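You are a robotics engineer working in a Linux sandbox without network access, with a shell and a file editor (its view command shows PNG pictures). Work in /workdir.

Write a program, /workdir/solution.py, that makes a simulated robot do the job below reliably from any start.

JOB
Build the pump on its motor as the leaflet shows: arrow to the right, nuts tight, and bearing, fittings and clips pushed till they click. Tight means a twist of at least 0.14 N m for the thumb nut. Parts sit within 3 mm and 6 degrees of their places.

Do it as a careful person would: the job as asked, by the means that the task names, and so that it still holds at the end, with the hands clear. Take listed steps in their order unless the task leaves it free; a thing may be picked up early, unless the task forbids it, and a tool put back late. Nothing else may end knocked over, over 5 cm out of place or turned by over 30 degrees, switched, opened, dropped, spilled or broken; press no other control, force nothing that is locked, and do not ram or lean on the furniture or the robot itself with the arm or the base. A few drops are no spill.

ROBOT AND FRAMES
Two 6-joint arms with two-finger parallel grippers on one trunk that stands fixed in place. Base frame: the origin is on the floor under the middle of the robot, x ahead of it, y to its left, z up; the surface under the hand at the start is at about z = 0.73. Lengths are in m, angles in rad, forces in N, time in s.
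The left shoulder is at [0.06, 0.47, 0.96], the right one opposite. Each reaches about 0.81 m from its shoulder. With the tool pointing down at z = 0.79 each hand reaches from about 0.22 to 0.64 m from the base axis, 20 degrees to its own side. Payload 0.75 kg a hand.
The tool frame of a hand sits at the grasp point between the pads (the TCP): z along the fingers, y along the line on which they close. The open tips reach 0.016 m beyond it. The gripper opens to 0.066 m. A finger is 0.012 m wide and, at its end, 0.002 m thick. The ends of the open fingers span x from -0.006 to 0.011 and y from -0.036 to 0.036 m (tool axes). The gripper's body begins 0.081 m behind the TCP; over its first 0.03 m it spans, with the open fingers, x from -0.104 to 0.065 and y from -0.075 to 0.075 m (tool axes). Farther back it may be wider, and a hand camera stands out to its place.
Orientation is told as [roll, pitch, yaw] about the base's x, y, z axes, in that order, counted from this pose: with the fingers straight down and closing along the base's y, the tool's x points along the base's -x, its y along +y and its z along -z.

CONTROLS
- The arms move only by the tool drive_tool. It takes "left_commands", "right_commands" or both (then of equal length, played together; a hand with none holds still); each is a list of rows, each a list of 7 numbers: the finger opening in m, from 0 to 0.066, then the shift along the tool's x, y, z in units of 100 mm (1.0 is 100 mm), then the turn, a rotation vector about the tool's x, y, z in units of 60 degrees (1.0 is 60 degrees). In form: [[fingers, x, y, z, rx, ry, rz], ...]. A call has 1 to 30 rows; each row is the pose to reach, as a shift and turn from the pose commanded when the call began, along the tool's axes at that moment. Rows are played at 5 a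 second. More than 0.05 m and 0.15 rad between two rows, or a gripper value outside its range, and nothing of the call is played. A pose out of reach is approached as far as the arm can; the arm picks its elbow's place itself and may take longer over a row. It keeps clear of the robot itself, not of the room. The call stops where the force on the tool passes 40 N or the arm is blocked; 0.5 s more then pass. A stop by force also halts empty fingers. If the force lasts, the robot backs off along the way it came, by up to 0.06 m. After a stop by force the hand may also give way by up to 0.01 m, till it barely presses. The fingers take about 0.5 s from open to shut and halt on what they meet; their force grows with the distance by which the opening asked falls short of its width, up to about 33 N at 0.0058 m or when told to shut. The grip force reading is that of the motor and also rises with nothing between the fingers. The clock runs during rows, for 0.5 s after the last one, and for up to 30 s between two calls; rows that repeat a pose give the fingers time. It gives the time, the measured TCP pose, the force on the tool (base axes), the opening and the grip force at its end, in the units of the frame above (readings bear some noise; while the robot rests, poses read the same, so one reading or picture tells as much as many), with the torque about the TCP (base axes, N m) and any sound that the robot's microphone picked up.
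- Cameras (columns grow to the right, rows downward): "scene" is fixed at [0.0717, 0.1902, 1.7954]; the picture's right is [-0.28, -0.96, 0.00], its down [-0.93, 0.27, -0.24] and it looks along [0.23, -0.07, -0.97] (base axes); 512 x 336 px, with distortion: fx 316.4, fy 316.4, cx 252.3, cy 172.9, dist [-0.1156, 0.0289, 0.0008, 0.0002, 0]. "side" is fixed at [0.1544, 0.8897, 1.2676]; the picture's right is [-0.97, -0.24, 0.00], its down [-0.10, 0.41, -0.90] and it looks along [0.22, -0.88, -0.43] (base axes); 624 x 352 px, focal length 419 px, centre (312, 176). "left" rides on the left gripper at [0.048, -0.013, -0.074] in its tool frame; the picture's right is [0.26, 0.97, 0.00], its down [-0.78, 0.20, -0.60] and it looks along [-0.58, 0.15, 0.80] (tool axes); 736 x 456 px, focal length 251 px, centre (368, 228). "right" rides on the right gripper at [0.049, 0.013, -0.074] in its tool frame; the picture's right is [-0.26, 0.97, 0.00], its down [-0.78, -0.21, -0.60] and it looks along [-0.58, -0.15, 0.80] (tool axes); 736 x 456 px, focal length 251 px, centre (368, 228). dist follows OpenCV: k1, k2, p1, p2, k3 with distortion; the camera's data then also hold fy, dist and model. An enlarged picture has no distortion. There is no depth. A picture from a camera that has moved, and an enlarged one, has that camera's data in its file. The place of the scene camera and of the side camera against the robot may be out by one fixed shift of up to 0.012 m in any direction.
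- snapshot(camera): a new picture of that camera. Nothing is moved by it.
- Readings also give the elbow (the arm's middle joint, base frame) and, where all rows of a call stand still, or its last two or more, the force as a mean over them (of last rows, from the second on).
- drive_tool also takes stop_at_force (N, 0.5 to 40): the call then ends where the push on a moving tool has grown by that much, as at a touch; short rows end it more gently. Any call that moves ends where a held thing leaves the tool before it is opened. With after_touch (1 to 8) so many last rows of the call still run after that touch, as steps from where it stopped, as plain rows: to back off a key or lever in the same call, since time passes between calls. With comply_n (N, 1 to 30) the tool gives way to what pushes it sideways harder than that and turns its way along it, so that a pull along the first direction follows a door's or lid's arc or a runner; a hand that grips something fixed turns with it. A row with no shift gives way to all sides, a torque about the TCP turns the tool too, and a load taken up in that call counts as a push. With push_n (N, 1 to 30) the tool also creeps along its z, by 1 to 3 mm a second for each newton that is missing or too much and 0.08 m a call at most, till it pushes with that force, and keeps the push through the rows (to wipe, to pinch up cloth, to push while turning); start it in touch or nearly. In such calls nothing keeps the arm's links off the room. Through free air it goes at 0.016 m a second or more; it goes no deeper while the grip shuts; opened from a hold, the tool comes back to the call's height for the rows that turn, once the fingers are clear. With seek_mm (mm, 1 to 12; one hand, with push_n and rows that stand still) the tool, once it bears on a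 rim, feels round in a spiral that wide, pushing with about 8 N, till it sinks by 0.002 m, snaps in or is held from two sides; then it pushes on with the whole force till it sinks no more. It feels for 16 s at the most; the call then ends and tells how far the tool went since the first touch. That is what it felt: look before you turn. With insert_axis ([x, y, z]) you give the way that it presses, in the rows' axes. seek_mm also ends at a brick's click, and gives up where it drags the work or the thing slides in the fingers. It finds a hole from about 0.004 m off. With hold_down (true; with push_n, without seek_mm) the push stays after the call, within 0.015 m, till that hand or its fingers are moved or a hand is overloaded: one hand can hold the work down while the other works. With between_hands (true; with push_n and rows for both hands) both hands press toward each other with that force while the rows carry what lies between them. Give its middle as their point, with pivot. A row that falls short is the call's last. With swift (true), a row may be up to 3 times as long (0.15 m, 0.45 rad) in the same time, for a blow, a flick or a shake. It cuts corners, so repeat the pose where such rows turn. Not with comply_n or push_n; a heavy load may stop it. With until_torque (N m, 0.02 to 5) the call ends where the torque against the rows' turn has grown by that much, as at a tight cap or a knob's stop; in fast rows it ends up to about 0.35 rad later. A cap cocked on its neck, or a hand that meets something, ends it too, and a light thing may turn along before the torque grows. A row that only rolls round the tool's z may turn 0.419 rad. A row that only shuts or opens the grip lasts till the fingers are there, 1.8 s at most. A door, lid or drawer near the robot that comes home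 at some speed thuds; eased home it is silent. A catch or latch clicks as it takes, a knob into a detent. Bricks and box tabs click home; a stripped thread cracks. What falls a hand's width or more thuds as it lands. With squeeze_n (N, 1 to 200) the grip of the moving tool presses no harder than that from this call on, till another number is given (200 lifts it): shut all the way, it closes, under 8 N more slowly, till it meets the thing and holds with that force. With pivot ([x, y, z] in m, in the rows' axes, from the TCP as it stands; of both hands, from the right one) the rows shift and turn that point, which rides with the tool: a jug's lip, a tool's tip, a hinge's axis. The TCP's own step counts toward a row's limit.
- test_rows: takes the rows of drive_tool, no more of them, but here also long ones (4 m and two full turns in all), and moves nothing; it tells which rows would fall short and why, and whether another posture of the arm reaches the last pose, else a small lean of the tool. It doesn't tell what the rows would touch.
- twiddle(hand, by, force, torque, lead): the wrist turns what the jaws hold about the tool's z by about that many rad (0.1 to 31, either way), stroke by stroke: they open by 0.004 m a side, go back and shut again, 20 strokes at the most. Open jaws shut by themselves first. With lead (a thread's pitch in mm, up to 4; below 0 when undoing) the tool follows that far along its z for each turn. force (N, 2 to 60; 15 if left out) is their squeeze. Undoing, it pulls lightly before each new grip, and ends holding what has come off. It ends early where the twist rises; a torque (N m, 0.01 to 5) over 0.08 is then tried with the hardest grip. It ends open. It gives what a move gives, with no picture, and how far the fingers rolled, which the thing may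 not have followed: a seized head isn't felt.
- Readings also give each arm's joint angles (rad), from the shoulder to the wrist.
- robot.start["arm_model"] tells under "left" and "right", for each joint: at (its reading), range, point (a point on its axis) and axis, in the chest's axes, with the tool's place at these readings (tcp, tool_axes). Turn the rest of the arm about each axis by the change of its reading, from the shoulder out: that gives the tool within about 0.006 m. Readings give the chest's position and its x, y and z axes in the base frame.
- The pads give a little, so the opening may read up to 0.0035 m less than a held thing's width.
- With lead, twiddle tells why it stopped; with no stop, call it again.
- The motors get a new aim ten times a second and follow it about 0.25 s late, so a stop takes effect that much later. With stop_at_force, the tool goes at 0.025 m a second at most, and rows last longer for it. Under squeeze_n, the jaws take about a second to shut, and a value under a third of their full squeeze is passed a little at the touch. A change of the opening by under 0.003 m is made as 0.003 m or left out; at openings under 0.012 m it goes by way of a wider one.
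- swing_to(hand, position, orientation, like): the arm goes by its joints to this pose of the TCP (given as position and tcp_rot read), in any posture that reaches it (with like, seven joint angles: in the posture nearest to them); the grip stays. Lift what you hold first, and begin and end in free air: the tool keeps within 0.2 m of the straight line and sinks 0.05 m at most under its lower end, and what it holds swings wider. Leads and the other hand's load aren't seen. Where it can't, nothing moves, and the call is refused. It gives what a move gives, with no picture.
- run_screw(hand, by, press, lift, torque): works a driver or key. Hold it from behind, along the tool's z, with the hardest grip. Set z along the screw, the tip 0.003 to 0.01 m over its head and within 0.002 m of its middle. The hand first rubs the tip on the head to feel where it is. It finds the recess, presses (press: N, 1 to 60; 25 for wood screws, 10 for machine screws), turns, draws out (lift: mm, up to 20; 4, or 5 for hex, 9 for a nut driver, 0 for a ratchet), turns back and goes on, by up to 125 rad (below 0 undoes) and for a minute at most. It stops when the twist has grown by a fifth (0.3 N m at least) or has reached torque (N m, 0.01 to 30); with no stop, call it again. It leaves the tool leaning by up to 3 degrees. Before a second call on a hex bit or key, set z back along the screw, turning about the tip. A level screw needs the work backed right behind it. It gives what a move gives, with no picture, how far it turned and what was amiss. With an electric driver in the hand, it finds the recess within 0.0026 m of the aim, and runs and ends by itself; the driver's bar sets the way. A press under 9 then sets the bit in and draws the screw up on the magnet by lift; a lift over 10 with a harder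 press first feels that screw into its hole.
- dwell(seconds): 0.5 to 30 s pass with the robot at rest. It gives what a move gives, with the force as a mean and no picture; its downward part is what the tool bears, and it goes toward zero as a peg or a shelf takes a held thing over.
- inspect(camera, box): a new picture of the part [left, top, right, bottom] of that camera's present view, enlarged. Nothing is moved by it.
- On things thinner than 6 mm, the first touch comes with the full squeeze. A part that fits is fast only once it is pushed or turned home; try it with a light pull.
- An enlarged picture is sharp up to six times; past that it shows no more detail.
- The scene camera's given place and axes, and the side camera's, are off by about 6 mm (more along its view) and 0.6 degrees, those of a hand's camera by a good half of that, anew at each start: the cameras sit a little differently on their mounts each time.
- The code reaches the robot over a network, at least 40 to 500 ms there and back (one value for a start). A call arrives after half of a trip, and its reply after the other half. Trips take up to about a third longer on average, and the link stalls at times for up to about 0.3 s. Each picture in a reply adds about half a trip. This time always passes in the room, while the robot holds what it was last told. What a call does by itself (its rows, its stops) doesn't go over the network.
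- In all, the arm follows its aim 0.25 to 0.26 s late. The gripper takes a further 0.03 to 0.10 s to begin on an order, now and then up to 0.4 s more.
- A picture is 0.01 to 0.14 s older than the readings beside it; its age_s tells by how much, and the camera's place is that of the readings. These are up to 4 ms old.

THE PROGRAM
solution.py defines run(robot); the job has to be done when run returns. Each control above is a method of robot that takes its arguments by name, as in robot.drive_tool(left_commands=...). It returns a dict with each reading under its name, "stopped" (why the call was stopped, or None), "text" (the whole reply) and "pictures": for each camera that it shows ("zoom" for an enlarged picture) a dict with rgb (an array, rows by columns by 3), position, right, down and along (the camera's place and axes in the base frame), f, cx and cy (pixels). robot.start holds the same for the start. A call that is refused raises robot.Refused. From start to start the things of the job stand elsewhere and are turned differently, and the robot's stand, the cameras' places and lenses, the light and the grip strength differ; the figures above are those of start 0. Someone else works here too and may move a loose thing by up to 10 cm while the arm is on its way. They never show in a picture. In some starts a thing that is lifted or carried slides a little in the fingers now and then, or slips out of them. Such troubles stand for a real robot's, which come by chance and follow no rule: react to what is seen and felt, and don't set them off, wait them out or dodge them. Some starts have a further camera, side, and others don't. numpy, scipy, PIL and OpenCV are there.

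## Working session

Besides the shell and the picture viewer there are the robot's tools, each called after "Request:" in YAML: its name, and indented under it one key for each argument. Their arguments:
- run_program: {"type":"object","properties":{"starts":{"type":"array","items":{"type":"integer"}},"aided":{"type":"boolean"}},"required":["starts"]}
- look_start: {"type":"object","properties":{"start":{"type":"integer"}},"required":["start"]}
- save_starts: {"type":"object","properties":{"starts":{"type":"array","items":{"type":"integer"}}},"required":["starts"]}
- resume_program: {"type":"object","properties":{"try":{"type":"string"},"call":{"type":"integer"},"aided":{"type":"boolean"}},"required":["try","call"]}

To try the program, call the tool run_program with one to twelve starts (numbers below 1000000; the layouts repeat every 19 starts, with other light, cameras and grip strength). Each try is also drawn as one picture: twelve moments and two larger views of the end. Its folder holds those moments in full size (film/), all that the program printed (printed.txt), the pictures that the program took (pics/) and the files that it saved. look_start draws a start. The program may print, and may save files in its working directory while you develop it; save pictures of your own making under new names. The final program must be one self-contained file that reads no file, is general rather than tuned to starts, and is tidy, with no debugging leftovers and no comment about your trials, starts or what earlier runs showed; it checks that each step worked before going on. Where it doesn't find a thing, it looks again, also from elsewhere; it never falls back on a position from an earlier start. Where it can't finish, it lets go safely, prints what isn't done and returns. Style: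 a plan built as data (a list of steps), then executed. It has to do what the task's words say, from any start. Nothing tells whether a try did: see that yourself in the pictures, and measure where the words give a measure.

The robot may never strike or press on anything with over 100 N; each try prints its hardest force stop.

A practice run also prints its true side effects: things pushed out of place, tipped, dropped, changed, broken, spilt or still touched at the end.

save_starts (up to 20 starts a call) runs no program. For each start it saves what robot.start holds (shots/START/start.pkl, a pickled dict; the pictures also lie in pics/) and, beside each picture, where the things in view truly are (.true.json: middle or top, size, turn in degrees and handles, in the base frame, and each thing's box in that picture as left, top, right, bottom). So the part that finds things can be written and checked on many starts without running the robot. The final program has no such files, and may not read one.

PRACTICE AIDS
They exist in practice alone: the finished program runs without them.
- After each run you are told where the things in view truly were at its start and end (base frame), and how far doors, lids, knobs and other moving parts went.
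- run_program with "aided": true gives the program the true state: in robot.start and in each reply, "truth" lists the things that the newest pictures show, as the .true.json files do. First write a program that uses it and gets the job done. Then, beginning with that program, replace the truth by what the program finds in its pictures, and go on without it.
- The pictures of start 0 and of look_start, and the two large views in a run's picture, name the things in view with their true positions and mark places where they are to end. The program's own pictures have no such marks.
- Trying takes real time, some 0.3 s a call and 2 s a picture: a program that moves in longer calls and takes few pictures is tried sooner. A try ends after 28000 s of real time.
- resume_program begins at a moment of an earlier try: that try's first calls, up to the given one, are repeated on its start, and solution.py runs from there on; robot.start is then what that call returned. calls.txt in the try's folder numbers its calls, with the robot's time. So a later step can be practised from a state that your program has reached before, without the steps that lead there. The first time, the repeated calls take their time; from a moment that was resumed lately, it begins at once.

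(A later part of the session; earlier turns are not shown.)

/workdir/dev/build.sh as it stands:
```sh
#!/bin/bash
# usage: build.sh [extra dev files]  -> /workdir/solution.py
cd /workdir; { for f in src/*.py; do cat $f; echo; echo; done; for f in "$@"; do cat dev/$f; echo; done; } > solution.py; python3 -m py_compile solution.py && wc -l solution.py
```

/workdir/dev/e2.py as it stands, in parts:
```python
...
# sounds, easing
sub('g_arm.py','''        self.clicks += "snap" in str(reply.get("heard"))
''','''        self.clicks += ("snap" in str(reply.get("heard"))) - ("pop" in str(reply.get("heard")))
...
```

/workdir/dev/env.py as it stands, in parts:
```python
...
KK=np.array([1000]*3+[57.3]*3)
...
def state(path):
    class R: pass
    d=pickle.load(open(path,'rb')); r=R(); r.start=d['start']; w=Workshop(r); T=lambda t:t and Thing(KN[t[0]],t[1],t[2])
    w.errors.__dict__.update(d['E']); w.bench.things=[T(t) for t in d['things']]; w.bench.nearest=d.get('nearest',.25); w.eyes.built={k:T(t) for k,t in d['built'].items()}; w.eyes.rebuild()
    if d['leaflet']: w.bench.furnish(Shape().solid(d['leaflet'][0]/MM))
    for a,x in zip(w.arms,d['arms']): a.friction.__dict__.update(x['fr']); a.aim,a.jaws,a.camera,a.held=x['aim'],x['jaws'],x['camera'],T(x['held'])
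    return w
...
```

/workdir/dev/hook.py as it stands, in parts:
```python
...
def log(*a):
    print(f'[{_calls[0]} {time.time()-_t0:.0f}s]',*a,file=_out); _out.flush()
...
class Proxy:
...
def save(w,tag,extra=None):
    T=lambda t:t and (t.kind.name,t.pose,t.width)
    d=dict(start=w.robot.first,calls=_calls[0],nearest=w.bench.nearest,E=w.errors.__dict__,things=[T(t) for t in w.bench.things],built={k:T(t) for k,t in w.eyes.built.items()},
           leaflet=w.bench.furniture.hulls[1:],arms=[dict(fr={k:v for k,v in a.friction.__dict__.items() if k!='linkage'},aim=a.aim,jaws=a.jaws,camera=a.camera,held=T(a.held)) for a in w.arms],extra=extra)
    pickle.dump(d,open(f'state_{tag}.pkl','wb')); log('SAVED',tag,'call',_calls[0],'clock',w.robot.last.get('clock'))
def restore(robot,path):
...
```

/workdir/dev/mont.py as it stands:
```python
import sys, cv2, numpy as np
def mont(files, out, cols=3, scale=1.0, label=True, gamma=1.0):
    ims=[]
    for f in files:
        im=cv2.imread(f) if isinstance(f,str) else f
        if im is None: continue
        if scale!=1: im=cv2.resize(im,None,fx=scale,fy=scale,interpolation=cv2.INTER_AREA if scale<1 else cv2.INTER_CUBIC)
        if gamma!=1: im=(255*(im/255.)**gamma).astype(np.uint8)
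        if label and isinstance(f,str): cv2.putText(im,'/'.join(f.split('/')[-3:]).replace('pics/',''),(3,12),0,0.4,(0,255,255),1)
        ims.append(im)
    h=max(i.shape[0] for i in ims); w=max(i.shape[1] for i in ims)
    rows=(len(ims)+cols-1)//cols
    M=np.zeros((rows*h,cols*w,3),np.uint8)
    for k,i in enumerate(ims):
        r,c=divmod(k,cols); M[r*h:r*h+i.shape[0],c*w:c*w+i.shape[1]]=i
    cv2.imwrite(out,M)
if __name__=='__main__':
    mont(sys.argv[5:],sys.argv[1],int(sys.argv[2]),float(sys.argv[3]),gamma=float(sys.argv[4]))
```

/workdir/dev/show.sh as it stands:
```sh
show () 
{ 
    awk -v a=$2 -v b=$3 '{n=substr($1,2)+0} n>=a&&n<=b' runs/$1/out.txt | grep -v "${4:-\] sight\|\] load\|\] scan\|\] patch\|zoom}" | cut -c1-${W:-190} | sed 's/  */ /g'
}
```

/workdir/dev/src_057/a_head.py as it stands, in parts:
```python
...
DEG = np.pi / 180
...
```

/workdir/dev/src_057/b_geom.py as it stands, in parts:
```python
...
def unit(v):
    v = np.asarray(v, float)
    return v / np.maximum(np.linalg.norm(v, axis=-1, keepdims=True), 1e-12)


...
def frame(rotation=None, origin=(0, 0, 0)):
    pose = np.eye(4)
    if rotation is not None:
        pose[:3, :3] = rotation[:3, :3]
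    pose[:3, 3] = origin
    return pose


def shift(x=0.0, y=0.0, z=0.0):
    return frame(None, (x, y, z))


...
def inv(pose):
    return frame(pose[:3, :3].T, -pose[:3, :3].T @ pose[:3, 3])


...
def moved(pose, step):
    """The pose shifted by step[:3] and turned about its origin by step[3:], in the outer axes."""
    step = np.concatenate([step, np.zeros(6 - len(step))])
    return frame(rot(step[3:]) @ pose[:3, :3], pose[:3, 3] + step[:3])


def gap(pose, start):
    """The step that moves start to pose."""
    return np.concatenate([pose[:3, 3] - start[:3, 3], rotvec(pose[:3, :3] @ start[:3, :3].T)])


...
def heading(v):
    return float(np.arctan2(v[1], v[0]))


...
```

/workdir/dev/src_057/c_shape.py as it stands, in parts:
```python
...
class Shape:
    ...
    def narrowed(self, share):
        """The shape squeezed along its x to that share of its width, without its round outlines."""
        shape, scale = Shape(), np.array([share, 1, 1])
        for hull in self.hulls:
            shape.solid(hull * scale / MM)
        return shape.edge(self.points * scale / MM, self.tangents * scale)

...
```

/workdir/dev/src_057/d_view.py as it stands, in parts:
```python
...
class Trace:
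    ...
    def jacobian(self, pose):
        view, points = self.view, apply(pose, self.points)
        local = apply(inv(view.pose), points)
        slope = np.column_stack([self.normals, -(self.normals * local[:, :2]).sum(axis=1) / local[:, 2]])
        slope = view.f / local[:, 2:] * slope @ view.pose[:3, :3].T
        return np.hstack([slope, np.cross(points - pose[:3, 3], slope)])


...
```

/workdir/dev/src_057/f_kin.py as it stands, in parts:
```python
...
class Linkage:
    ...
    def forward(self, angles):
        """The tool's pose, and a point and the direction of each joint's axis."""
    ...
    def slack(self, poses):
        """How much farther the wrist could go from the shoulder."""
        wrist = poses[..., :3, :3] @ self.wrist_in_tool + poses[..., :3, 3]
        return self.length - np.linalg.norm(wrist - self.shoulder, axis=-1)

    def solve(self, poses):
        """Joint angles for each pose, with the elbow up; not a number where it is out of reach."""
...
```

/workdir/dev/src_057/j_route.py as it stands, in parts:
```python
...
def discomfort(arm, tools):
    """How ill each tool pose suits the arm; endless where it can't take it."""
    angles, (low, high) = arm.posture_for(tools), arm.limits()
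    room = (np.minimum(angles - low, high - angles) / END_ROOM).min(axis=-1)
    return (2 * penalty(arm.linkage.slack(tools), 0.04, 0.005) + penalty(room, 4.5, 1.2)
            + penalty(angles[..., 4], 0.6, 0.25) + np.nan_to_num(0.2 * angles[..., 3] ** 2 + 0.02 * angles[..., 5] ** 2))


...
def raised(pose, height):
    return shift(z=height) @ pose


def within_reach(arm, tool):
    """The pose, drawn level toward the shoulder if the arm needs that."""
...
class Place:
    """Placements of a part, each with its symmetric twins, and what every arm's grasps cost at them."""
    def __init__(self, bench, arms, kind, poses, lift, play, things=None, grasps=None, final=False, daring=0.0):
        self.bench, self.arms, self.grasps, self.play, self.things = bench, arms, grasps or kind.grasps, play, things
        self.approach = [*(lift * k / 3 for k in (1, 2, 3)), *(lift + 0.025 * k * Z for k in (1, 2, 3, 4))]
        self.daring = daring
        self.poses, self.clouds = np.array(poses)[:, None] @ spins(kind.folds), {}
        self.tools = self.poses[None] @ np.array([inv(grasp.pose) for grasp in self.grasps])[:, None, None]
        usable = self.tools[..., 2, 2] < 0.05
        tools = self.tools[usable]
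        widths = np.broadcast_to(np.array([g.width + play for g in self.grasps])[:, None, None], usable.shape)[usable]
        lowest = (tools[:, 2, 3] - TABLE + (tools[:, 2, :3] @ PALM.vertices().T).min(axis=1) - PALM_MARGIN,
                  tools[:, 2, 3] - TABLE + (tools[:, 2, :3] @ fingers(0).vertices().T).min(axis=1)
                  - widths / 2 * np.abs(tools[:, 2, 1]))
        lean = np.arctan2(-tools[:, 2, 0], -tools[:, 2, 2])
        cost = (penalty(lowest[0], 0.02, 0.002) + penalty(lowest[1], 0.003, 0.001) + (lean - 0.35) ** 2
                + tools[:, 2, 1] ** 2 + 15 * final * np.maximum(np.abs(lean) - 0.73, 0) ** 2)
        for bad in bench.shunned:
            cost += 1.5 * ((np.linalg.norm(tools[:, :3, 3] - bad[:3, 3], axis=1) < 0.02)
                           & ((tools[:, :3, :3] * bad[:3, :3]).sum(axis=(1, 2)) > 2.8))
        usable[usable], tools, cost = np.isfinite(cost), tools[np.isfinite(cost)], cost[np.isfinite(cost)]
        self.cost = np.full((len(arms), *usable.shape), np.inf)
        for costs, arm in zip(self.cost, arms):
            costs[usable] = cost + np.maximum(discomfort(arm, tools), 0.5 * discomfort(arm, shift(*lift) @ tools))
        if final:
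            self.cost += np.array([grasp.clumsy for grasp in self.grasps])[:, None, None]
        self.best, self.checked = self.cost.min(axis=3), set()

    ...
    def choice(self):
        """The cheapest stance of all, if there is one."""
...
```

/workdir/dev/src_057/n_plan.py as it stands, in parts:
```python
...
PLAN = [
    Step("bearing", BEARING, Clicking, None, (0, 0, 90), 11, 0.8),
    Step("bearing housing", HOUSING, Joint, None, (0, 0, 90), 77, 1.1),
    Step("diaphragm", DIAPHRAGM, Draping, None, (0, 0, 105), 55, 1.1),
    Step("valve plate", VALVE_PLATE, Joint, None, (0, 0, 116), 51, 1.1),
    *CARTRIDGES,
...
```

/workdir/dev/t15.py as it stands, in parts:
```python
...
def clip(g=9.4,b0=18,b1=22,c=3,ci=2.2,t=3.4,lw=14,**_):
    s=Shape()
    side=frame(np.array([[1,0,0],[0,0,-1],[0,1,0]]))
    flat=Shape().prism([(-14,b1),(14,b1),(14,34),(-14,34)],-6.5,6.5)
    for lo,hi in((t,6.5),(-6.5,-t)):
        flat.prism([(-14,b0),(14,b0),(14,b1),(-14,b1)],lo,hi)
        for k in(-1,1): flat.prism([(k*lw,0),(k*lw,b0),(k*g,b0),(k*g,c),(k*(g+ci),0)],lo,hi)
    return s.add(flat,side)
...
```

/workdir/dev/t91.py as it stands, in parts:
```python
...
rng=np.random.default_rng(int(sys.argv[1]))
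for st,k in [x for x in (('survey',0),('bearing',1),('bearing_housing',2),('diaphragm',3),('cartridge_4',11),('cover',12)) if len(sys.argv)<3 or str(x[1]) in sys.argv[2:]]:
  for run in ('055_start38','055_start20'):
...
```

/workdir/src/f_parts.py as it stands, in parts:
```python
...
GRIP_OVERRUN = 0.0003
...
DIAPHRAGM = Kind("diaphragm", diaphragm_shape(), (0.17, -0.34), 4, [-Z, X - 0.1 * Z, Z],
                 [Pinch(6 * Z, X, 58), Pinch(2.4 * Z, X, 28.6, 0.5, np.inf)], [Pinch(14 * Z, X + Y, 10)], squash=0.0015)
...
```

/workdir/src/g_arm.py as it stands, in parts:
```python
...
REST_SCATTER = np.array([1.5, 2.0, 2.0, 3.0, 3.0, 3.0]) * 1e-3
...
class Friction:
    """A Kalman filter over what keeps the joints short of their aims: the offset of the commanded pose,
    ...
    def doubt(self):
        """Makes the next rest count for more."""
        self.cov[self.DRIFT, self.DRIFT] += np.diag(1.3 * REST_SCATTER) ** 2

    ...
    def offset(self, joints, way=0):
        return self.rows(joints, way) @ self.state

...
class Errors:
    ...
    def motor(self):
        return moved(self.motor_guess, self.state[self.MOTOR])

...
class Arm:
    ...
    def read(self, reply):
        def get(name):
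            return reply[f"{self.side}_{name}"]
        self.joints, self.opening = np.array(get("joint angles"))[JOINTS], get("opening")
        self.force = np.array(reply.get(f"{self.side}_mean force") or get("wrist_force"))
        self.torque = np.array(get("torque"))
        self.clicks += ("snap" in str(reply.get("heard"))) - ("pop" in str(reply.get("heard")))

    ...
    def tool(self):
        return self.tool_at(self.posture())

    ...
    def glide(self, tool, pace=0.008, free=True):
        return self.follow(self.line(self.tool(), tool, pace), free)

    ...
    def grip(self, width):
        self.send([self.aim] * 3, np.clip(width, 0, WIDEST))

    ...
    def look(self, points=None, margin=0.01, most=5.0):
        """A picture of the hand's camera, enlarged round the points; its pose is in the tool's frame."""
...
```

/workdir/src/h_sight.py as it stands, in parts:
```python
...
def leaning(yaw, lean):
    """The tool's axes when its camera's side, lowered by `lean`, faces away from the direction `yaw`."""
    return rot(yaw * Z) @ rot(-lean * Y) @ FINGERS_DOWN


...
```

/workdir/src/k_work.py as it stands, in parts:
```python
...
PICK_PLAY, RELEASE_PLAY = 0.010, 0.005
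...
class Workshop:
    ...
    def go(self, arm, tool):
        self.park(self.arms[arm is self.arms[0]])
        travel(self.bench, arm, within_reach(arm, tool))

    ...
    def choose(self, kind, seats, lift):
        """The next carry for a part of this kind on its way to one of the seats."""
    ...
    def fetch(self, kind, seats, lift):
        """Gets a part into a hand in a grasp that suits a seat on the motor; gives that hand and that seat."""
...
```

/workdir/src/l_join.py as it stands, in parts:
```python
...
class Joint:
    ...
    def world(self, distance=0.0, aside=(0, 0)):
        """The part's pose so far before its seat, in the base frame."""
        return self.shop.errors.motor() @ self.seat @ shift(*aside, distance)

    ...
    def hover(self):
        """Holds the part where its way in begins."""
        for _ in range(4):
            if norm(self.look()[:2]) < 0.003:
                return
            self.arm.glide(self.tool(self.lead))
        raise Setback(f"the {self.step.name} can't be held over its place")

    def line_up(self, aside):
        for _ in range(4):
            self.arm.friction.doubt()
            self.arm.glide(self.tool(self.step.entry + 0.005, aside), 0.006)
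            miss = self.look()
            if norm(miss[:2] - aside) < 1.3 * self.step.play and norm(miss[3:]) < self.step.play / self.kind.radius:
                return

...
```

```bash
cd /workdir; grep "SEND\|want\|   J\|SETB\|ROBOT" runs/068_start51/out.txt | cut -c1-230
```

```text
[199 188s]    SEND left 26 q   468.0   332.0  2164.0   644.0   944.0 -2356.0 | aim-q     1.2   -21.4   -10.7     6.4     4.1     0.3 | off    -0.1   -23.6    -2.7    11.7    -0.6    -7.2 | slack 0.2676 
[199 188s]    want -287.7 -529.7 1207.0   11.7   33.7 -1306.5 | over   -1.3   -2.3    8.0    5.3   -4.7   -7.5 | mm   -1.4    0.7   -0.5 | E    0.9    0.9   -5.5 | mu [0.28 0.29 0.53 0.13 0.  ]
[200 189s]    SEND left 3 q   468.0   332.0  2162.0   642.0   953.0 -2356.0 | aim-q     1.2   -21.4    -8.7     8.4    -4.9     0.3 | off     0.8   -22.2    -7.8     8.3     2.4    -2.6 | slack 0.2676 
[206 196s]    SEND left 9 q   468.0   438.0  2150.0   691.0   873.0 -2429.0 | aim-q     0.2   -26.0     4.3    10.9    -3.7    -6.8 | off     1.0   -22.9    -7.4     8.2     2.8    -2.5 | slack 0.2679 
[206 196s]    want   -0.8  102.7   -0.4   51.7  -86.5  -77.3 | over    0.8    3.3  -11.6   -2.7    6.5    4.3 | mm    2.4   -1.7    0.8 | E    1.1    0.9   -5.4 | mu [0.28 0.31 0.5  0.13 0.  ]
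[208 198s]    SEND left 8 q   466.0   503.0  2161.0   737.0   812.0 -2494.0 | aim-q     1.9   -16.6    -8.5     5.6    -0.6    -2.9 | off     1.1   -24.6    -1.4     9.3     0.0    -4.3 | slack 0.2674 
[208 198s]    want   -1.1   73.1    3.9   42.3  -61.7  -63.6 | over   -0.9   -8.1    7.1    3.7    0.7   -1.4 | mm   -1.1    0.4    1.9 | E    1.0    0.9   -5.5 | mu [0.28 0.3  0.53 0.13 0.  ]
[210 200s]    SEND left 5 q   466.0   508.0  2155.0   735.0   808.0 -2496.0 | aim-q     0.6   -19.1    -4.3     7.4     3.1    -0.8 | off     1.5   -21.4    -4.2     7.9    -0.2    -3.8 | slack 0.267 
[210 200s]    want   -0.9    7.3   -6.1   -2.5   -0.7    1.0 | over    0.9   -2.3    0.1    0.5   -3.3   -3.0 | mm    0.8   -0.4    0.4 | E    1.0    0.9   -5.5 | mu [0.28 0.29 0.53 0.13 0.  ]
[212 203s]    SEND left 3 q   466.0   508.0  2155.0   735.0   806.0 -2498.0 | aim-q     0.6   -19.1    -4.3     7.4     5.1     1.2 | off     1.4   -20.7    -4.3     7.7     0.2    -3.4 | slack 0.267 
[213 205s]    SEND left 10 q   466.0   389.0  2164.0   674.0   890.0 -2400.0 | aim-q     1.3   -22.9    -7.6     7.0     6.4    -7.2 | off     1.1   -20.3    -4.9     8.1    -0.2    -3.7 | slack 0.2684 
[213 205s]    want    0.2 -121.6    6.4  -62.1   90.6   94.5 | over   -0.2    2.6    2.6    1.1   -6.6    3.5 | mm   -0.1    0.5   -1.6 | E    1.0    0.9   -5.4 | mu [0.28 0.28 0.54 0.13 0.01]
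[216 216s]    SEND left 37 q   789.0   852.0   724.0   415.0  1201.0  -829.0 | aim-q    -0.9   -25.7    -3.1     4.5   -12.1    -1.2 | off     0.8   -27.9   -16.6     2.8     2.2    -1.7 | slack 0.0207 
[216 216s]    want  321.4  465.2 -1426.7 -257.4  296.8 1571.5 | over    1.6   -2.2  -13.3   -1.6   14.2   -0.5 | mm   -1.1   -0.5    5.3 | E    1.1    0.9   -5.5 | mu [0.28 0.28 0.54 0.13 0.01]
[217 217s]    J [-6.3  7.7 77.3  0.  -0.2 -0.3] F [-4.  3. -1.] [([0.454, -0.043, 0.92], 0.0, 0)]
[218 219s]    SEND left 6 q   789.0   932.0   602.0   408.0  1248.0  -810.0 | aim-q     0.9   -33.3    -5.7     5.0    -9.8     4.1 | off    -0.2   -25.5    -9.2     3.8    -5.8    -1.2 | slack 0.0121 
[218 219s]    want    1.1   72.2 -118.6   -5.7   43.0   24.4 | over   -1.1    7.8   -3.4   -1.3    4.0   -5.4 | mm    0.3    0.8   -4.1 | E    1.4    0.9   -5.4 | mu [0.28 0.31 0.44 0.13 0.01]
[219 220s]    J [ 0.2  0.7 68.1  0.3  0.1 -0.2] F [-2.  2. -1.] [([0.461, -0.05, 0.91], 0.0, 0)]
[220 222s]    SEND left 6 q   789.0   932.0   639.0   414.0  1206.0  -820.0 | aim-q     0.9   -39.3     1.9     4.0    -6.9     0.1 | off    -0.1   -30.4    -6.8     4.3    -8.1     1.2 | slack 0.0149 
[220 222s]    want    0.9   -8.9   45.6    5.8  -40.8  -11.1 | over   -0.9    8.9   -8.6    0.2   -1.2    1.1 | mm    1.4   -0.6   -2.4 | E    1.6    0.8   -5.2 | mu [0.28 0.29 0.48 0.13 0.01]
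[221 223s]    J [ 1.2 -0.4 57.1  0.1  0.1  0.1] F [ 2. -3.  1.] [([0.461, -0.051, 0.899], 0.0, 0)]
[222 225s]    SEND left 7 q   789.0   916.0   700.0   422.0  1162.0  -838.0 | aim-q     1.0   -26.3   -21.4     1.3     6.0     4.0 | off     0.3   -33.8    -0.6     4.1    -7.4     0.4 | slack 0.0175 
[222 225s]    want    0.8   -8.5   40.3    5.2  -30.6  -14.4 | over   -0.8   -7.5   20.7    2.8  -13.4   -3.6 | mm   -0.3    1.0   -1.8 | E    1.7    0.8   -5.2 | mu [0.28 0.29 0.49 0.13 0.01]
[223 226s]    J [-0.4  0.9 47.  -1.  -0.2  0.1] F [ 1.  0. -1.] [([0.46, -0.049, 0.889], 0.0, 1)]
[224 228s]    SEND left 7 q   791.0   951.0   670.0   410.0  1176.0  -826.0 | aim-q     1.9   -38.8    -1.1     3.5    -8.6    -3.1 | off     0.3   -33.8    -0.8     4.1    -7.2     0.4 | slack 0.0168 
[224 228s]    want    3.7   30.0  -30.4  -12.6   12.7    8.5 | over   -1.7    5.0    0.4    0.6    1.3    3.5 | mm    0.3    1.0   -3.4 | E    1.7    0.8   -5.2 | mu [0.28 0.29 0.49 0.13 0.01]
[225 229s]    J [-0.2  0.5 32.3  1.4  0.4  0.1] F [ 2. -3. -0.] [([0.46, -0.05, 0.875], 0.0, 2)]
[226 233s]    SEND left 10 q   785.0   949.0   782.0   449.0  1063.0  -892.0 | aim-q     2.2   -34.0    -3.3     3.4   -10.7     4.5 | off     0.2   -34.0    -0.3     4.1    -7.4     0.4 | slack 0.0255 
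[226 233s]    want   -4.0   -2.0  109.0   38.3 -116.3  -62.0 | over   -2.0    0.0    3.0    0.7    3.3   -4.0 | mm   -0.0    1.5   -1.3 | E    1.7    0.8   -5.2 | mu [0.28 0.29 0.49 0.13 0.01]
[227 233s]    J [-0.1  1.2  1.5  1.9  0.2  0. ] F [-3.  2. -0.] [([0.46, -0.049, 0.844], 0.0, 2)]
[228 235s]    SEND left 3 q   785.0   949.0   782.0   449.0  1052.0  -890.0 | aim-q     2.2   -34.0    -3.3     3.4     0.3     2.5 | off     0.2   -34.0    -0.3     4.1    -7.5     0.4 | slack 0.0255 
[229 236s]    SEND left 8 q   785.0   923.0   738.0   433.0  1122.0  -853.0 | aim-q     0.3   -29.8   -14.2     3.6    -3.7    -1.1 | off     0.3   -33.6    -0.2     4.0    -7.4     0.4 | slack 0.0209 
[229 236s]    want    0.0  -22.2  -57.9  -16.5   73.7   35.5 | over   -0.0   -3.8   13.9    0.5   -3.7    1.5 | mm   -1.2    1.3   -2.4 | E    1.7    0.8   -5.2 | mu [0.28 0.29 0.49 0.13 0.  ]
```

```bash
cd /workdir; source dev/show.sh; show 067_start51 215 236 "\] scan\|\] patch\|zoom"; cat > dev/t93.py <<'E'
exec(open('/workdir/dev/env.py').read())
w=state(f'/workdir/runs/067_start51/state_setback1.pkl')
a=w.arms[0]; q=a.aim-a.friction.offset(a.aim); a.joints=q
print('aim',a.aim,'off',a.friction.offset(a.aim),'q',q)
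print('part',gap(inv(w.errors.motor())@a.tool()@a.held.pose,shift(z=.105))*KK)
print('motor',gap(w.errors.motor(),np.eye(4))*KK)
for n in (225,227): pass
import json
for f in sorted(glob.glob('/workdir/runs/067_start51/pics/2[4-6]*_zoom.json')):
    d=json.load(open(f)); print(f[-13:],np.round(d['position'],4),np.round(d['along'],3))
E
python3 dev/t93.py
```

```text
[215 301s] load 148 s=0.82 z=0.3 n=661 [ 6.01 0.04 21.59]
[215 301s] sight 149 s=0.63 z=0.8 n=418 [458.36 -49.99 732.69]
[215 301s] J [-6.4 7.4 76.7 0. -0.1 -0.3] F [-3. 3. -1.] [([0.454, -0.043, 0.919], 0.0, 0)]
[217 304s] load 150 s=0.83 z=0.2 n=618 [ 6.02 0.03 21.59]
[217 304s] sight 151 s=0.62 z=0.9 n=414 [459.95 -49.32 732.76]
[217 304s] J [ 0.7 1.2 71.5 0.2 0.1 0.2] F [-3. 3. -2.] [([0.461, -0.049, 0.914], 0.0, 0)]
[219 306s] load 152 s=0.80 z=1.9 n=687 [ 5.94 -0.15 22.02]
[219 307s] sight 153 s=0.53 z=1.1 n=269 [459.55 -48.29 732.05]
[219 307s] J [-0.5 -0. 50.2 -1.4 1.8 0.2] F [ 2. -2. -1.] [([0.46, -0.05, 0.893], 0.0, 2)]
[221 309s] load 154 s=0.81 z=1.8 n=637 [ 5.94 -0.18 21.97]
[221 309s] sight 155 s=0.63 z=1.1 n=385 [460.08 -49.92 733.11]
[221 309s] J [ 1.5 0.8 67.9 -0.8 -0.2 -0.2] F [-4. 4. -0.] [([0.462, -0.049, 0.91], 0.0, 1)]
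[223 312s] load 156 s=0.81 z=1.7 n=657 [ 5.96 -0.17 21.93]
[223 312s] sight 157 s=0.62 z=0.8 n=351 [459.08 -48.75 732.23]
[223 312s] J [ 0.4 0.3 61.4 0.1 -0.1 -0.2] F [-2. 2. -0.] [([0.461, -0.05, 0.903], 0.0, 0)]
[225 315s] load 158 s=0.82 z=3.6 n=648 [ 5.88 -0.39 21.73]
[225 315s] sight 159 s=0.61 z=0.8 n=322 [459.85 -49.07 732.56]
[225 315s] J [-0.5 0.5 44.7 0.1 1.7 0.2] F [ 4. -4. -0.] [([0.46, -0.05, 0.887], 0.0, 2)]
[227 318s] load 160 s=0.07 z=1.8 n=642 [ 5.14 -0.38 20.53]
[227 318s] load 161 s=0.10 z=2.5 n=587 [ 4.66 -0.49 16.12]
[227 318s] SETBACK the diaphragm can't be made out in the fingers
[228 319s] SAVED setback1 call 228 clock None
[232 323s] sight 163 s=0.60 z=1.3 n=594 [458.69 -49.14 732.54]
[232 323s] sight 164 s=0.32 z=4.9 n=501 [459.14 -52.09 849.76]
[234 326s] sight 165 s=0.60 z=1.2 n=635 [459.96 -49.43 732.95]
[234 326s] sight 166 s=0.35 z=6.3 n=544 [457.51 -53.22 849.57]
[235 329s] STOP a row fell short [ 0.13 -0.61 2.09 0.11 1.81 0.39] [-0.02 -0.48 2.03 0.05 1.56 -0.02]
[235 329s] SETBACK the left arm was stopped on its way
[236 330s] SAVED setback2 call 236 clock None
aim [ 0.811  0.886  0.718  0.366  1.118 -0.821] off [ 0.003 -0.039  0.011  0.003 -0.018 -0.   ] q [ 0.808  0.925  0.707  0.363  1.136 -0.82 ]
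part [ 0.122 -0.087 37.36  -0.025 -0.037 -0.009]
motor [459.388 -49.17  732.343   0.02   -0.024  -0.14 ]
240_zoom.json [0.335 0.313 0.852] [-0.542 -0.744 -0.389]
242_zoom.json [0.338 0.311 0.818] [-0.537 -0.748 -0.39 ]
244_zoom.json [0.335 0.314 0.793] [-0.532 -0.748 -0.397]
247_zoom.json [0.336 0.313 0.834] [-0.532 -0.751 -0.391]
251_zoom.json [0.444 0.045 0.978] [ 0.156 -0.907 -0.39 ]
253_zoom.json [0.451 0.038 0.973] [ 0.162 -0.905 -0.394]
255_zoom.json [0.45  0.038 0.953] [ 0.163 -0.904 -0.395]
257_zoom.json [0.45  0.037 0.971] [ 0.167 -0.896 -0.41 ]
259_zoom.json [0.45  0.035 0.966] [ 0.166 -0.89  -0.424]
261_zoom.json [0.448 0.036 0.949] [ 0.175 -0.889 -0.423]
263_zoom.json [0.444 0.044 0.93 ] [ 0.319 -0.845 -0.43 ]
265_zoom.json [0.563 0.867 1.222] [-0.227 -0.883 -0.411]
269_zoom.json [0.434 0.051 0.934] [ 0.422 -0.76  -0.495]
```

```bash
cd /workdir; cat > dev/x_t.py <<'E'
def run(robot):
    w,_=restore(Proxy(robot),'/workdir/runs/067_start51/state_bearing_housing.pkl')
    a=w.arms[0]; rec=[]; old=Friction.learn
    def learn(self,*args):
        rec.append(dict(args=args,state=self.state.copy(),cov=self.cov.copy(),anchor=self.anchor,aim=a.aim)); old(self,*args)
    Friction.learn=learn
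    rng=np.random.default_rng(1)
    for lean,p in ((30,(0.42,-0.0,0.98)),(30,(0.47,-0.04,0.935)),(40,(0.47,-0.04,0.935))):
        base=frame(leaning(heading(np.array(p)-a.linkage.shoulder),lean*DEG),p); base=within_reach(a,base); w.go(a,base); log('slack',a.linkage.slack(base))
        for k in range(30):
            t=moved(base,np.append(rng.normal(0,.001,2),(0,-.005,.005,-.01)[k%4] if k%7 else 0))
            a.friction.doubt(); a.glide(t,0.006); log('   err',gap(a.tool(),t)*KK)
    pickle.dump(rec,open('rec.pkl','wb'))
E
dev/build.sh hook.py x_a.py x_t.py
```

```text
2622 solution.py
```

Request:
resume_program:
  try: "067_start51"
  call: 198
  aided: true

```text
start 51: the program ran to its end; ended at 520 s after 93 calls; force stops 0; side effects: none; picture: runs/069_start51/film.png
truly, at the start (base frame, m): bearing housing middle [0.632, 0.327, 0.741], turned -45.0 degrees; pump diaphragm middle [0.279, 0.244, 0.735], turned -49.0 degrees; valve plate middle [0.273, 0.027, 0.736], turned -64.0 degrees; valve cartridge middle [0.275, 0.129, 0.739], turned 122.0 degrees; valve cartridge middle [0.512, 0.075, 0.739], turned -25.0 degrees; valve cartridge middle [0.29, 0.336, 0.739], turned 147.0 degrees; valve cartridge middle [0.516, -0.14, 0.739], turned 62.0 degrees; pump cover middle [0.503, -0.305, 0.745], turned 110.0 degrees; drive bearing middle [0.329, -0.082, 0.737], turned -29.0 degrees; thumb nut middle [0.241, -0.104, 0.737], turned 72.0 degrees; thumb nut middle [0.243, -0.166, 0.737], turned -151.0 degrees; thumb nut middle [0.361, -0.139, 0.737], turned -168.0 degrees; thumb nut middle [0.387, -0.224, 0.737], turned -130.0 degrees; port fitting middle [0.469, 0.383, 0.742], turned 104.0 degrees; port clip middle [0.514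, -0.189, 0.737], turned 169.0 degrees; port fitting middle [0.31, -0.329, 0.742], turned 125.0 degrees
truly, at the end (base frame, m): bearing housing middle [0.461, -0.051, 0.833], turned 180.0 degrees; pump diaphragm middle [0.279, 0.244, 0.735], turned -49.0 degrees; valve plate middle [0.273, 0.027, 0.736], turned -64.0 degrees; valve cartridge middle [0.275, 0.129, 0.739], turned 122.0 degrees; valve cartridge middle [0.512, 0.075, 0.739], turned -25.0 degrees; valve cartridge middle [0.29, 0.336, 0.739], turned 147.0 degrees; valve cartridge middle [0.516, -0.14, 0.739], turned 62.0 degrees; pump cover middle [0.503, -0.305, 0.745], turned 110.0 degrees; drive bearing middle [0.46, -0.05, 0.829], turned -61.0 degrees; thumb nut middle [0.241, -0.104, 0.737], turned 72.0 degrees; thumb nut middle [0.243, -0.166, 0.737], turned -151.0 degrees; thumb nut middle [0.361, -0.139, 0.737], turned -168.0 degrees; thumb nut middle [0.387, -0.224, 0.737], turned -130.0 degrees; port fitting middle [0.469, 0.383, 0.742], turned 104.0 degrees; port clip middle [0.514, -0.189, 0.737], turned 169.0 degrees; port fitting middle [0.31, -0.329, 0.742], turned 125.0 degrees
```

```bash
cd /workdir; cat > dev/t94.py <<'E'
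exec(open('/workdir/dev/env.py').read())
w=state('/workdir/runs/067_start51/state_bearing_housing.pkl'); a=w.arms[0]
rec=pickle.load(open('/workdir/runs/069_start51/rec.pkl','rb'))
f=lambda v:' '.join(f'{x:6.1f}' for x in v*1000)
for r in rec[:62]:
    q,miss,travel,way,dist=r['args']; a.friction.state=r['state']; a.friction.anchor=r['anchor']
    J=a.linkage.jacobian(q); res=miss-a.friction.offset(q,way)
    print(f(travel[[0,1,2,4]]),'|',f((miss)[[0,1,2,4]]),'|',f(res[[0,1,2,4]]),'| mm',f(J[:3]@res),round(a.linkage.slack(a.linkage.forward(q)[0]),3))
E
python3 dev/t94.py
```

```text
 140.0 -367.0  380.1 -140.1 |    6.2  -43.0   -1.6  -10.7 |    3.2   -0.3   -1.1   -4.0 | mm    0.1   -1.0    0.9 0.076
   4.0   -1.0   -1.0    0.0 |    3.0  -43.2    1.7  -14.1 |   -2.3   -0.4    2.9   -5.0 | mm    0.3   -0.1   -0.4 0.076
   0.0    8.0    8.0  -17.0 |    2.5  -14.9   -3.5   -9.6 |    0.4    0.8   -3.4    1.3 | mm    0.8   -0.0    0.7 0.077
   0.0   -7.0  -24.0   31.0 |   -4.0  -43.8  -15.0   -4.6 |   -2.7   -1.4    2.2   -1.9 | mm    1.4    1.3    0.1 0.074
   0.0    6.0   49.0  -51.0 |   -2.0  -18.9   -4.9   -9.4 |   -0.5   -2.9   -3.8    1.8 | mm    0.6   -0.1    3.0 0.081
  -2.0   -7.0  -37.0   35.0 |   -2.5  -44.1  -13.9   -4.1 |    0.4    1.3    4.2   -1.2 | mm   -0.5    0.4   -2.3 0.076
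   0.0    0.0   23.0  -17.0 |    2.2  -14.7   -4.9  -10.9 |    0.6    2.5   -4.0   -0.2 | mm    0.3   -0.9    0.1 0.079
   0.0    0.0  -40.0   30.0 |    5.7  -45.9   -7.3   -3.6 |    2.7   -2.3   10.5    0.3 | mm   -3.3    0.3   -2.8 0.073
   2.0   -2.0   31.0  -20.0 |    3.5  -44.1   -1.6   -6.7 |   -0.6    0.4   -5.0    4.0 | mm    0.9    0.2    1.3 0.078
   0.0    3.0   -7.0   11.0 |   -0.4  -15.7  -18.1   -5.3 |   -0.4    1.3   -4.5   -4.4 | mm    1.4   -1.1    1.4 0.077
   0.0    4.0    2.0  -18.0 |    4.1  -18.0    5.9  -13.7 |    0.9   -2.0    9.2   -2.8 | mm   -1.1    1.1   -2.2 0.077
   0.0   -9.0  -11.0   25.0 |    0.0  -41.1  -18.5   -2.3 |   -0.4    3.7   -8.0    3.7 | mm    0.9   -0.8    0.7 0.075
  -2.0   12.0   28.0  -39.0 |   -3.7  -15.9    0.2  -13.2 |   -2.0   -1.0    2.4   -3.0 | mm    1.0    0.8   -0.1 0.079
   5.0   -5.0  -22.0   25.0 |    5.3  -45.0  -13.5   -3.8 |    3.0   -2.2    1.1    1.5 | mm   -2.1   -1.0    0.7 0.076
   0.0    4.0   10.0  -12.0 |   -4.0  -19.2    1.2  -11.8 |   -2.9   -2.1    1.0   -0.5 | mm    1.4    1.3    0.9 0.078
  -3.0  -13.0   -2.0   15.0 |   -3.5  -38.6  -20.7   -5.8 |   -1.3    7.1   -7.6   -1.1 | mm    2.2   -0.8   -1.0 0.077
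  -2.0   23.0   -7.0  -21.0 |   -4.0  -15.5    5.3  -16.9 |   -0.7   -1.7    9.7   -4.5 | mm   -0.7    1.2   -2.3 0.076
   0.0  -21.0   18.0    2.0 |   -3.3  -43.6   -2.3    4.8 |   -0.6   -1.7   -7.2   13.3 | mm   -0.1    0.9    2.5 0.079
   0.0    7.0   -7.0    7.0 |   -3.3  -15.6  -13.5   -3.4 |   -0.5    0.6    1.3   -4.4 | mm    0.4   -0.3   -0.4 0.078
   0.0    0.3  -23.0   26.0 |    5.7  -29.5  -21.9    0.5 |    4.2   -0.3   -8.0    2.6 | mm   -1.2   -2.5    3.1 0.075
   0.0    7.0   37.0  -42.0 |    4.1  -18.8   -7.2  -10.5 |    0.9   -2.9   -1.8   -2.9 | mm   -0.2   -1.3    2.7 0.08
   5.0  -12.0  -28.0   27.0 |    3.1  -42.5  -17.3   -2.9 |   -0.9    2.5    3.5   -0.6 | mm   -0.5    0.3   -2.8 0.076
   0.0    5.0   -5.0    1.0 |   -5.0  -15.3  -15.7   -2.0 |   -2.4    1.0    2.7    0.8 | mm    1.7    2.1   -1.8 0.075
  -2.0   -5.0   -7.0   16.0 |   -5.1  -42.2  -14.1   -4.7 |   -1.7    0.3    2.3   -2.2 | mm    0.5    0.5   -0.9 0.074
  -1.0   10.0   36.0  -42.0 |   -5.0  -14.7   -1.2  -15.4 |   -0.1    0.6   -0.3   -3.9 | mm   -0.2   -1.1    0.2 0.079
  -4.0   -7.0  -21.0   25.0 |   -3.6  -42.8  -13.7   -7.8 |    1.3   -1.0    1.3   -0.9 | mm    0.0    0.2    0.1 0.076
   4.0    4.0   14.0  -20.0 |    1.8  -13.3   -8.1   -7.9 |   -0.2    2.3   -7.9    7.1 | mm   -0.3   -1.0    1.1 0.078
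   0.0   -2.0  -36.0   34.0 |   -5.2  -41.9  -16.5    0.7 |   -1.2   -0.8    3.0    3.3 | mm    0.4    1.9   -1.1 0.073
  -2.0   12.0   33.0  -37.0 |   -2.6  -17.3   -0.1  -11.0 |    1.2   -2.7    3.6   -3.5 | mm   -0.6   -0.2    0.5 0.078
   0.0  -15.0  -11.0   21.0 |   -1.2  -40.0  -19.3    0.7 |   -0.1    3.5   -4.5    3.4 | mm    0.2   -0.4   -0.6 0.076
   0.0    5.0   14.0  -12.0 |    5.9  -17.0   -3.6  -10.1 |    3.7   -2.9    0.7   -2.4 | mm   -1.7   -1.6    1.7 0.078
 -21.0  300.0 -403.0   97.0 |   -3.3  -22.2   -6.2   -6.9 |   -0.9   -6.5   14.9   -7.0 | mm   -0.4    1.6   -1.0 0.029
  -2.0   -3.0   12.0   -7.0 |   -2.4  -54.7    7.1  -12.8 |    0.7   -4.4    4.6   -0.7 | mm   -0.6    0.3    1.1 0.031
   2.0    0.0    9.0  -14.0 |    5.0  -43.0   10.4  -12.5 |    1.7   -0.3    4.6    0.1 | mm   -1.5   -0.0   -1.7 0.031
   0.0   -6.0  -24.0   39.0 |   -1.1  -49.6   -6.2  -12.0 |   -0.7    3.8   -1.4   -7.1 | mm    1.1   -1.0   -1.2 0.029
   0.0    4.0   45.0  -53.0 |   -3.8  -20.0   11.3  -21.4 |   -2.1    0.2    3.1   -3.9 | mm    1.2    0.9   -1.0 0.033
   0.0   -9.0   -5.0   13.0 |    4.5  -49.5  -13.2   -3.5 |    1.1    0.9   -9.9    9.4 | mm   -0.2   -0.5    2.4 0.033
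   0.0    9.0   -6.0    0.0 |   -4.4  -13.6  -23.6   -1.5 |   -2.3    5.8  -13.1    4.7 | mm    1.6   -0.8    1.0 0.032
   0.0   -4.0  -29.0   26.0 |   -2.7  -50.7   -9.9   -5.0 |   -0.6   -4.9   10.1   -0.6 | mm    0.2    2.4   -0.8 0.03
  -5.0    0.0   21.0  -23.0 |   -0.8  -40.2   -1.4   -2.8 |    2.7   -0.4   -2.8    9.6 | mm   -1.8   -0.0    0.4 0.032
   5.0   14.0  -33.0   37.0 |    5.9  -25.0    0.4  -18.4 |    1.2   -6.3   15.2  -20.5 | mm   -0.6   -1.6    0.1 0.029
   0.0   -8.0   36.0  -46.0 |    1.4  -54.4    9.4  -12.6 |   -0.3   -0.1   -0.7    7.3 | mm    0.1    1.5   -0.4 0.032
   0.0   -9.0  -21.0   35.0 |   -2.8  -48.2  -12.2   -4.4 |   -2.2    6.0   -7.9    3.2 | mm    0.8   -0.4   -1.0 0.03
   2.0   10.0   46.0  -52.0 |    5.1  -20.4   -5.2   -4.7 |    0.7   -0.9   -9.4    7.7 | mm   -0.5   -1.2    3.6 0.034
  -2.0   -8.0  -42.0   47.0 |   -4.0  -46.9  -11.0   -8.6 |   -2.9    3.7    5.5   -8.7 | mm    1.7    0.8   -3.7 0.03
   0.0    7.0   17.0  -17.0 |   -0.2  -21.4    7.3  -21.9 |   -0.0   -3.8    6.1   -8.9 | mm    0.8    0.1    0.9 0.032
  -4.0   -9.0  -14.0    1.0 |   -1.3  -45.5   -4.7   -5.7 |    1.9    5.1    3.6    6.8 | mm   -2.3    0.6   -5.5 0.031
   2.0   12.0   33.0  -24.0 |    3.9  -17.4    0.4  -14.1 |   -0.4   -0.6   -7.8    2.7 | mm    0.8   -0.8    3.2 0.034
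   0.0   -3.0  -33.0   28.0 |    5.6  -50.0   -9.8   -3.9 |    1.5   -2.6    1.3    3.8 | mm   -1.2    0.1    0.8 0.031
   0.0    3.0   -1.0    2.0 |    6.8  -10.4  -17.9  -13.3 |    2.1    8.6   -7.6   -2.6 | mm    0.1   -2.1   -2.4 0.03
   2.0    0.0  -13.0   14.0 |    4.9  -51.7   -9.3   -6.1 |   -0.7   -8.4    3.9    2.0 | mm   -0.4    0.8    3.8 0.029
   0.0   -9.0   61.0  -55.0 |    4.8  -46.1   -3.3   -6.8 |    0.7    0.5   -7.0    6.9 | mm   -0.1   -0.4    1.8 0.035
   0.0   -1.0  -43.0   44.0 |   -1.8  -48.5   -5.3   -8.6 |   -1.0   -2.3    9.7   -6.9 | mm   -0.1    0.7   -1.7 0.031
   0.0    0.0   19.0   -9.0 |   -2.8  -27.3   -8.9   -9.3 |   -1.5    0.3  -14.2    4.3 | mm    1.8   -1.2    5.1 0.033
  -4.0    8.0  -49.0   34.0 |   -1.1  -19.6   -8.3  -12.7 |    0.9   -3.2    9.9   -9.2 | mm    0.3    0.4   -1.0 0.028
   6.0    0.0   54.0  -56.0 |    4.9  -16.1   -3.5  -14.9 |    0.0    2.9   -5.5    2.0 | mm   -0.1   -0.9    0.1 0.033
  -4.0    4.0  -42.0   35.0 |   -2.5  -19.6  -10.4   -9.0 |   -1.2   -1.9    4.5   -0.2 | mm    0.0    1.0   -0.6 0.029
   2.0   -4.0   28.0  -23.0 |    4.0  -55.3    8.8  -16.2 |   -0.1   -5.5    7.6   -0.6 | mm   -0.9    0.9    0.7 0.032
   0.0  -17.0   -7.0   23.0 |   -3.8  -46.9  -16.5   -3.5 |   -1.6    6.7  -10.3    5.9 | mm    1.3    0.0   -0.9 0.031
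   0.0   14.0   23.0  -32.0 |   -3.8  -15.8   -1.9  -15.8 |   -1.0    2.6   -1.4   -3.8 | mm    1.2   -0.1   -0.8 0.033
   0.0    0.0  -28.0   21.0 |   -2.0  -53.0   -5.5   -6.5 |   -0.4   -5.8    9.1    1.3 | mm   -0.9    1.6    0.1 0.031
  -2.0   -9.0   35.0  -17.0 |    0.7  -46.2   -4.4  -12.2 |    1.8    3.1   -9.4    1.6 | mm   -0.1   -2.0    1.6 0.034
```

```bash
cd /workdir; cat > dev/t94.py <<'E'
exec(open('/workdir/dev/env.py').read())
w=state('/workdir/runs/067_start51/state_bearing_housing.pkl'); a=w.arms[0]
rec=pickle.load(open('/workdir/runs/069_start51/rec.pkl','rb'))
def learn(self,joints,miss,travel,way,distance,radial,cart):
    self.cov[self.DRIFT, self.DRIFT] += np.diag(REST_SCATTER * min(0.2 + 2 * distance, 1)) ** 2
    sliding = (np.abs(way) == 1) & (travel * way > 0.002)
    rows = self.rows(joints, np.where(np.abs(travel) > 0.002, np.sign(travel), way))
    doubt = rows @ self.cov @ rows.T + np.diag(REST_SCATTER ** 2 * np.where(sliding, 1, 4))
    Ji=np.linalg.pinv(self.linkage.jacobian(joints),.005)[:,:3]; tool,pts,_=self.linkage.forward(joints)
    s=Ji@unit(pts[4]-pts[1])*radial; doubt+=np.outer(s,s)+Ji@Ji.T*cart**2
    miss = miss - rows @ self.state
    doubt *= np.sqrt(max(miss @ np.linalg.solve(doubt, miss) / 60, 1))
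    gain = self.cov @ rows.T @ np.linalg.inv(doubt)
    self.state += gain @ miss
    self.cov -= gain @ rows @ self.cov
    self.state[self.BAND] = np.clip(self.state[self.BAND], *self.bounds)
for dbt in (1.3,0.7,0.3,0):
  for radial,cart in ((0,0),(.001,0),(0,.001)):
    F=a.friction; F.state=rec[0]['state'].copy(); F.cov=rec[0]['cov'].copy(); F.anchor=rec[0]['anchor']; E=[]
    for k,r in enumerate(rec):
        q,miss,travel,way,dist=r['args']
        if k%31: F.cov[F.DRIFT,F.DRIFT]+=np.diag(dbt*REST_SCATTER)**2
        res=miss-F.offset(q,way); E.append(a.linkage.jacobian(q)[:3]@res*1000); learn(F,*r['args'],radial,cart)
    E=np.array(E); print(dbt,radial,cart,*[f'| lat {np.sqrt((e[:,:2]**2).sum(1).mean()):.2f} z {np.sqrt((e[:,2]**2).mean()):.2f}' for e in (E[1:31],E[32:62],E[63:])], round(a.linkage.slack(a.linkage.forward(q)[0]),3))
E
python3 dev/t94.py
```

```text
1.3 0 0 | lat 1.57 z 1.64 | lat 1.47 z 2.16 | lat 1.35 z 1.31 0.065
1.3 0.001 0 | lat 1.54 z 1.76 | lat 1.46 z 2.08 | lat 1.30 z 1.19 0.065
1.3 0 0.001 | lat 1.58 z 1.75 | lat 1.49 z 2.02 | lat 1.37 z 1.19 0.065
0.7 0 0 | lat 1.49 z 1.54 | lat 1.35 z 2.03 | lat 1.21 z 1.23 0.065
0.7 0.001 0 | lat 1.46 z 1.64 | lat 1.35 z 1.92 | lat 1.16 z 1.13 0.065
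0.7 0 0.001 | lat 1.50 z 1.64 | lat 1.37 z 1.88 | lat 1.23 z 1.13 0.065
0.3 0 0 | lat 1.41 z 1.46 | lat 1.27 z 1.90 | lat 1.13 z 1.13 0.065
0.3 0.001 0 | lat 1.40 z 1.54 | lat 1.28 z 1.82 | lat 1.09 z 1.07 0.065
0.3 0 0.001 | lat 1.42 z 1.54 | lat 1.30 z 1.79 | lat 1.15 z 1.06 0.065
0 0 0 | lat 1.38 z 1.42 | lat 1.24 z 1.84 | lat 1.10 z 1.08 0.065
0 0.001 0 | lat 1.37 z 1.49 | lat 1.26 z 1.78 | lat 1.06 z 1.04 0.065
0 0 0.001 | lat 1.38 z 1.48 | lat 1.28 z 1.76 | lat 1.12 z 1.03 0.065
```

```bash
cd /workdir; cat > dev/t95.py <<'E'
exec(open('/workdir/dev/env.py').read())
import inspect
src=open('/workdir/src/j_route.py').read()
log=lambda *a:None
W=[0.5]
exec(src.replace("0.5 * discomfort(arm, shift(*lift) @ tools)","(W[0] if final else 0.5) * discomfort(arm, shift(*lift) @ tools)"))
paths=['067_start51']+[os.path.basename(p) for p in sorted(glob.glob('/workdir/runs/057_*'))]
for p in paths:
    out=[]
    for tag,k in (('bearing',1),('bearing_housing',2),('diaphragm',3),('cartridge_4',11)):
        f=f'/workdir/runs/{p}/state_{tag}.pkl'
        if not os.path.exists(f): continue
        s=''
        for W[0] in (0.5,2.0):
            w=state(f); j=PLAN[k].joint(w,PLAN[k]); seats=j.places@shift(z=j.short); lift=j.world()[:3,2]*j.lead
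            try: leg=w.choose(j.kind,w.errors.motor()@seats,lift)
            except Exception as e: s+=' ERR'; continue
            if leg.rest is None:
                pose=Place(w.bench,[leg.arm],j.kind,w.errors.motor()@seats,lift,RELEASE_PLAY,grasps=[leg.grasp],final=True).choice()[2]
                sl=leg.arm.linkage.slack(raised(pose@inv(leg.grasp.pose),j.step.entry))
                s+=f' {leg.arm.side[0]}{leg.grasp.lean/DEG:3.0f} s{sl*1000:3.0f} c{leg.cost:.1f}'
            else: s+=f' relay c{leg.cost:.1f}   '
        out.append(s)
    print(p,(w.errors.motor()[:2,3]*1000).round(),' |'.join(out),flush=True)
E
python3 dev/t95.py
```

```text
067_start51 [459. -49.]  l 38 s 35 c0.5 l 38 s 35 c0.8 | l 30 s 16 c1.9 l 38 s 36 c2.2
057_start39 [ 411. -108.]  l 38 s 21 c0.8 l 38 s 21 c2.1 | relay c2.7    relay c2.7    | l 38 s 21 c1.3 l 45 s 41 c1.8 | r 15 s 37 c0.2 r  7 s 91 c0.2
057_start40 [461. 145.]  l 15 s105 c0.1 l 15 s105 c0.1 | l  7 s 85 c1.3 l  7 s 85 c1.3 | l  0 s 64 c0.3 l  0 s 64 c0.3 | relay c2.2    relay c2.3   
057_start41 [412.   4.]  r 15 s 35 c0.1 l 15 s 41 c0.1 | l -7 s 25 c1.3 l-15 s 47 c1.5 | l 15 s 42 c0.4 l 15 s 42 c0.4 | r-15 s 37 c0.9 r-15 s 37 c1.2
057_start42 [515.   1.]  r 38 s 24 c0.7 r 45 s 40 c1.3 | l 45 s 38 c3.5 l 45 s 38 c3.7 | l 38 s 23 c1.3 l 45 s 43 c1.9 | relay c2.8    relay c3.0   
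057_start43 [460. -48.]  l 38 s 35 c0.8 l 38 s 35 c1.1 | r 15 s 40 c0.6 r 15 s 40 c0.7 | l 30 s 16 c1.3 l 38 s 36 c1.7 | l 38 s 34 c0.7 l 38 s 34 c1.0
057_start44 [458. -47.]  r 15 s 40 c0.1 r 22 s 59 c0.2 | r 15 s 41 c0.7 r 15 s 41 c0.7
057_start45 [ 415. -101.]  r 30 s144 c0.2 r 30 s144 c0.2 | r  0 s 68 c0.3 r  0 s 68 c0.4 | l 45 s 47 c2.9 r 22 s126 c2.9 | r -7 s 46 c0.5 r -7 s 46 c0.5
057_start46 [409. 101.]  l 15 s110 c0.1 l 15 s110 c0.1 | l  0 s 72 c0.3 l  0 s 72 c0.4 | l  0 s 72 c0.3 l  0 s 72 c0.3 | relay c3.7    relay c3.7   
057_start47 [410.  94.]  l 15 s103 c0.2 l 15 s103 c0.2 | l-15 s108 c1.5 l-15 s108 c1.6 | l  0 s 65 c0.3 l  0 s 65 c0.3 | l 15 s101 c0.2 l 15 s101 c0.2
057_start48 [ 403. -103.]  r 15 s115 c0.1 r 15 s115 c0.2 | r  7 s 97 c0.5 r  7 s 97 c0.5 | l 38 s 32 c1.1 l 38 s 32 c1.5 | relay c4.2    relay c4.2   
057_start49 [408. -99.]  r 15 s109 c0.1 r 15 s109 c0.1 | l 38 s 33 c2.9 relay c3.1    | l 38 s 32 c1.4 l 38 s 32 c1.8 | r 15 s108 c0.9 r 15 s108 c0.9
057_start50 [463. 157.]  l 15 s110 c0.1 l 15 s110 c0.1 | l 30 s153 c1.4 l 30 s153 c1.5 | l  0 s 69 c0.4 l  0 s 69 c0.4 | relay c2.5    relay c2.5   
```

```bash
cd /workdir; PYTHONPATH=. python3 - <<'E'
from dev.ed import *
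sub('j_route.py',"""            costs[usable] = cost + np.maximum(discomfort(arm, tools), 0.5 * discomfort(arm, shift(*lift) @ tools))""",
"""            lifted = (0.5 + final) * discomfort(arm, shift(*lift) @ tools)
            costs[usable] = cost + np.maximum(discomfort(arm, tools), lifted)""")
sub('g_arm.py',"np.diag(1.3 * REST_SCATTER)","np.diag(0.9 * REST_SCATTER)")
E
cat > dev/x_t.py <<'E'
def run(robot):
    w,_=restore(Proxy(robot),'/workdir/runs/067_start51/state_bearing_housing.pkl')
    j=PLAN[2].joint(w,PLAN[2]); j.fetch(); a=j.arm; w.go(a,j.tool(j.lead)); j.hover(); save(w,'hover')
    for s in (0.0045,0.003,0.0015):
        DIAPHRAGM.squash=s; DIAPHRAGM.gripped=DIAPHRAGM.shape.narrowed(1-(s+GRIP_OVERRUN)/.058); a.grip(.058-s); a.grip(.058-s)
        log('SQUASH',s,a.opening,w.robot.last['left_finger_force']); a.held.anchor=None
        for k in range(4):
            j.line_up(np.zeros(2)); log('  probe')
            for d in (.005,.008):
                a.glide(j.tool(j.step.entry-d),.003,free=False); m=j.look()
                if m[2]<j.step.entry-.004: break
        j.line_up(np.zeros(2))
E
dev/build.sh hook.py x_a.py x_t.py
```

```text
2622 solution.py
```

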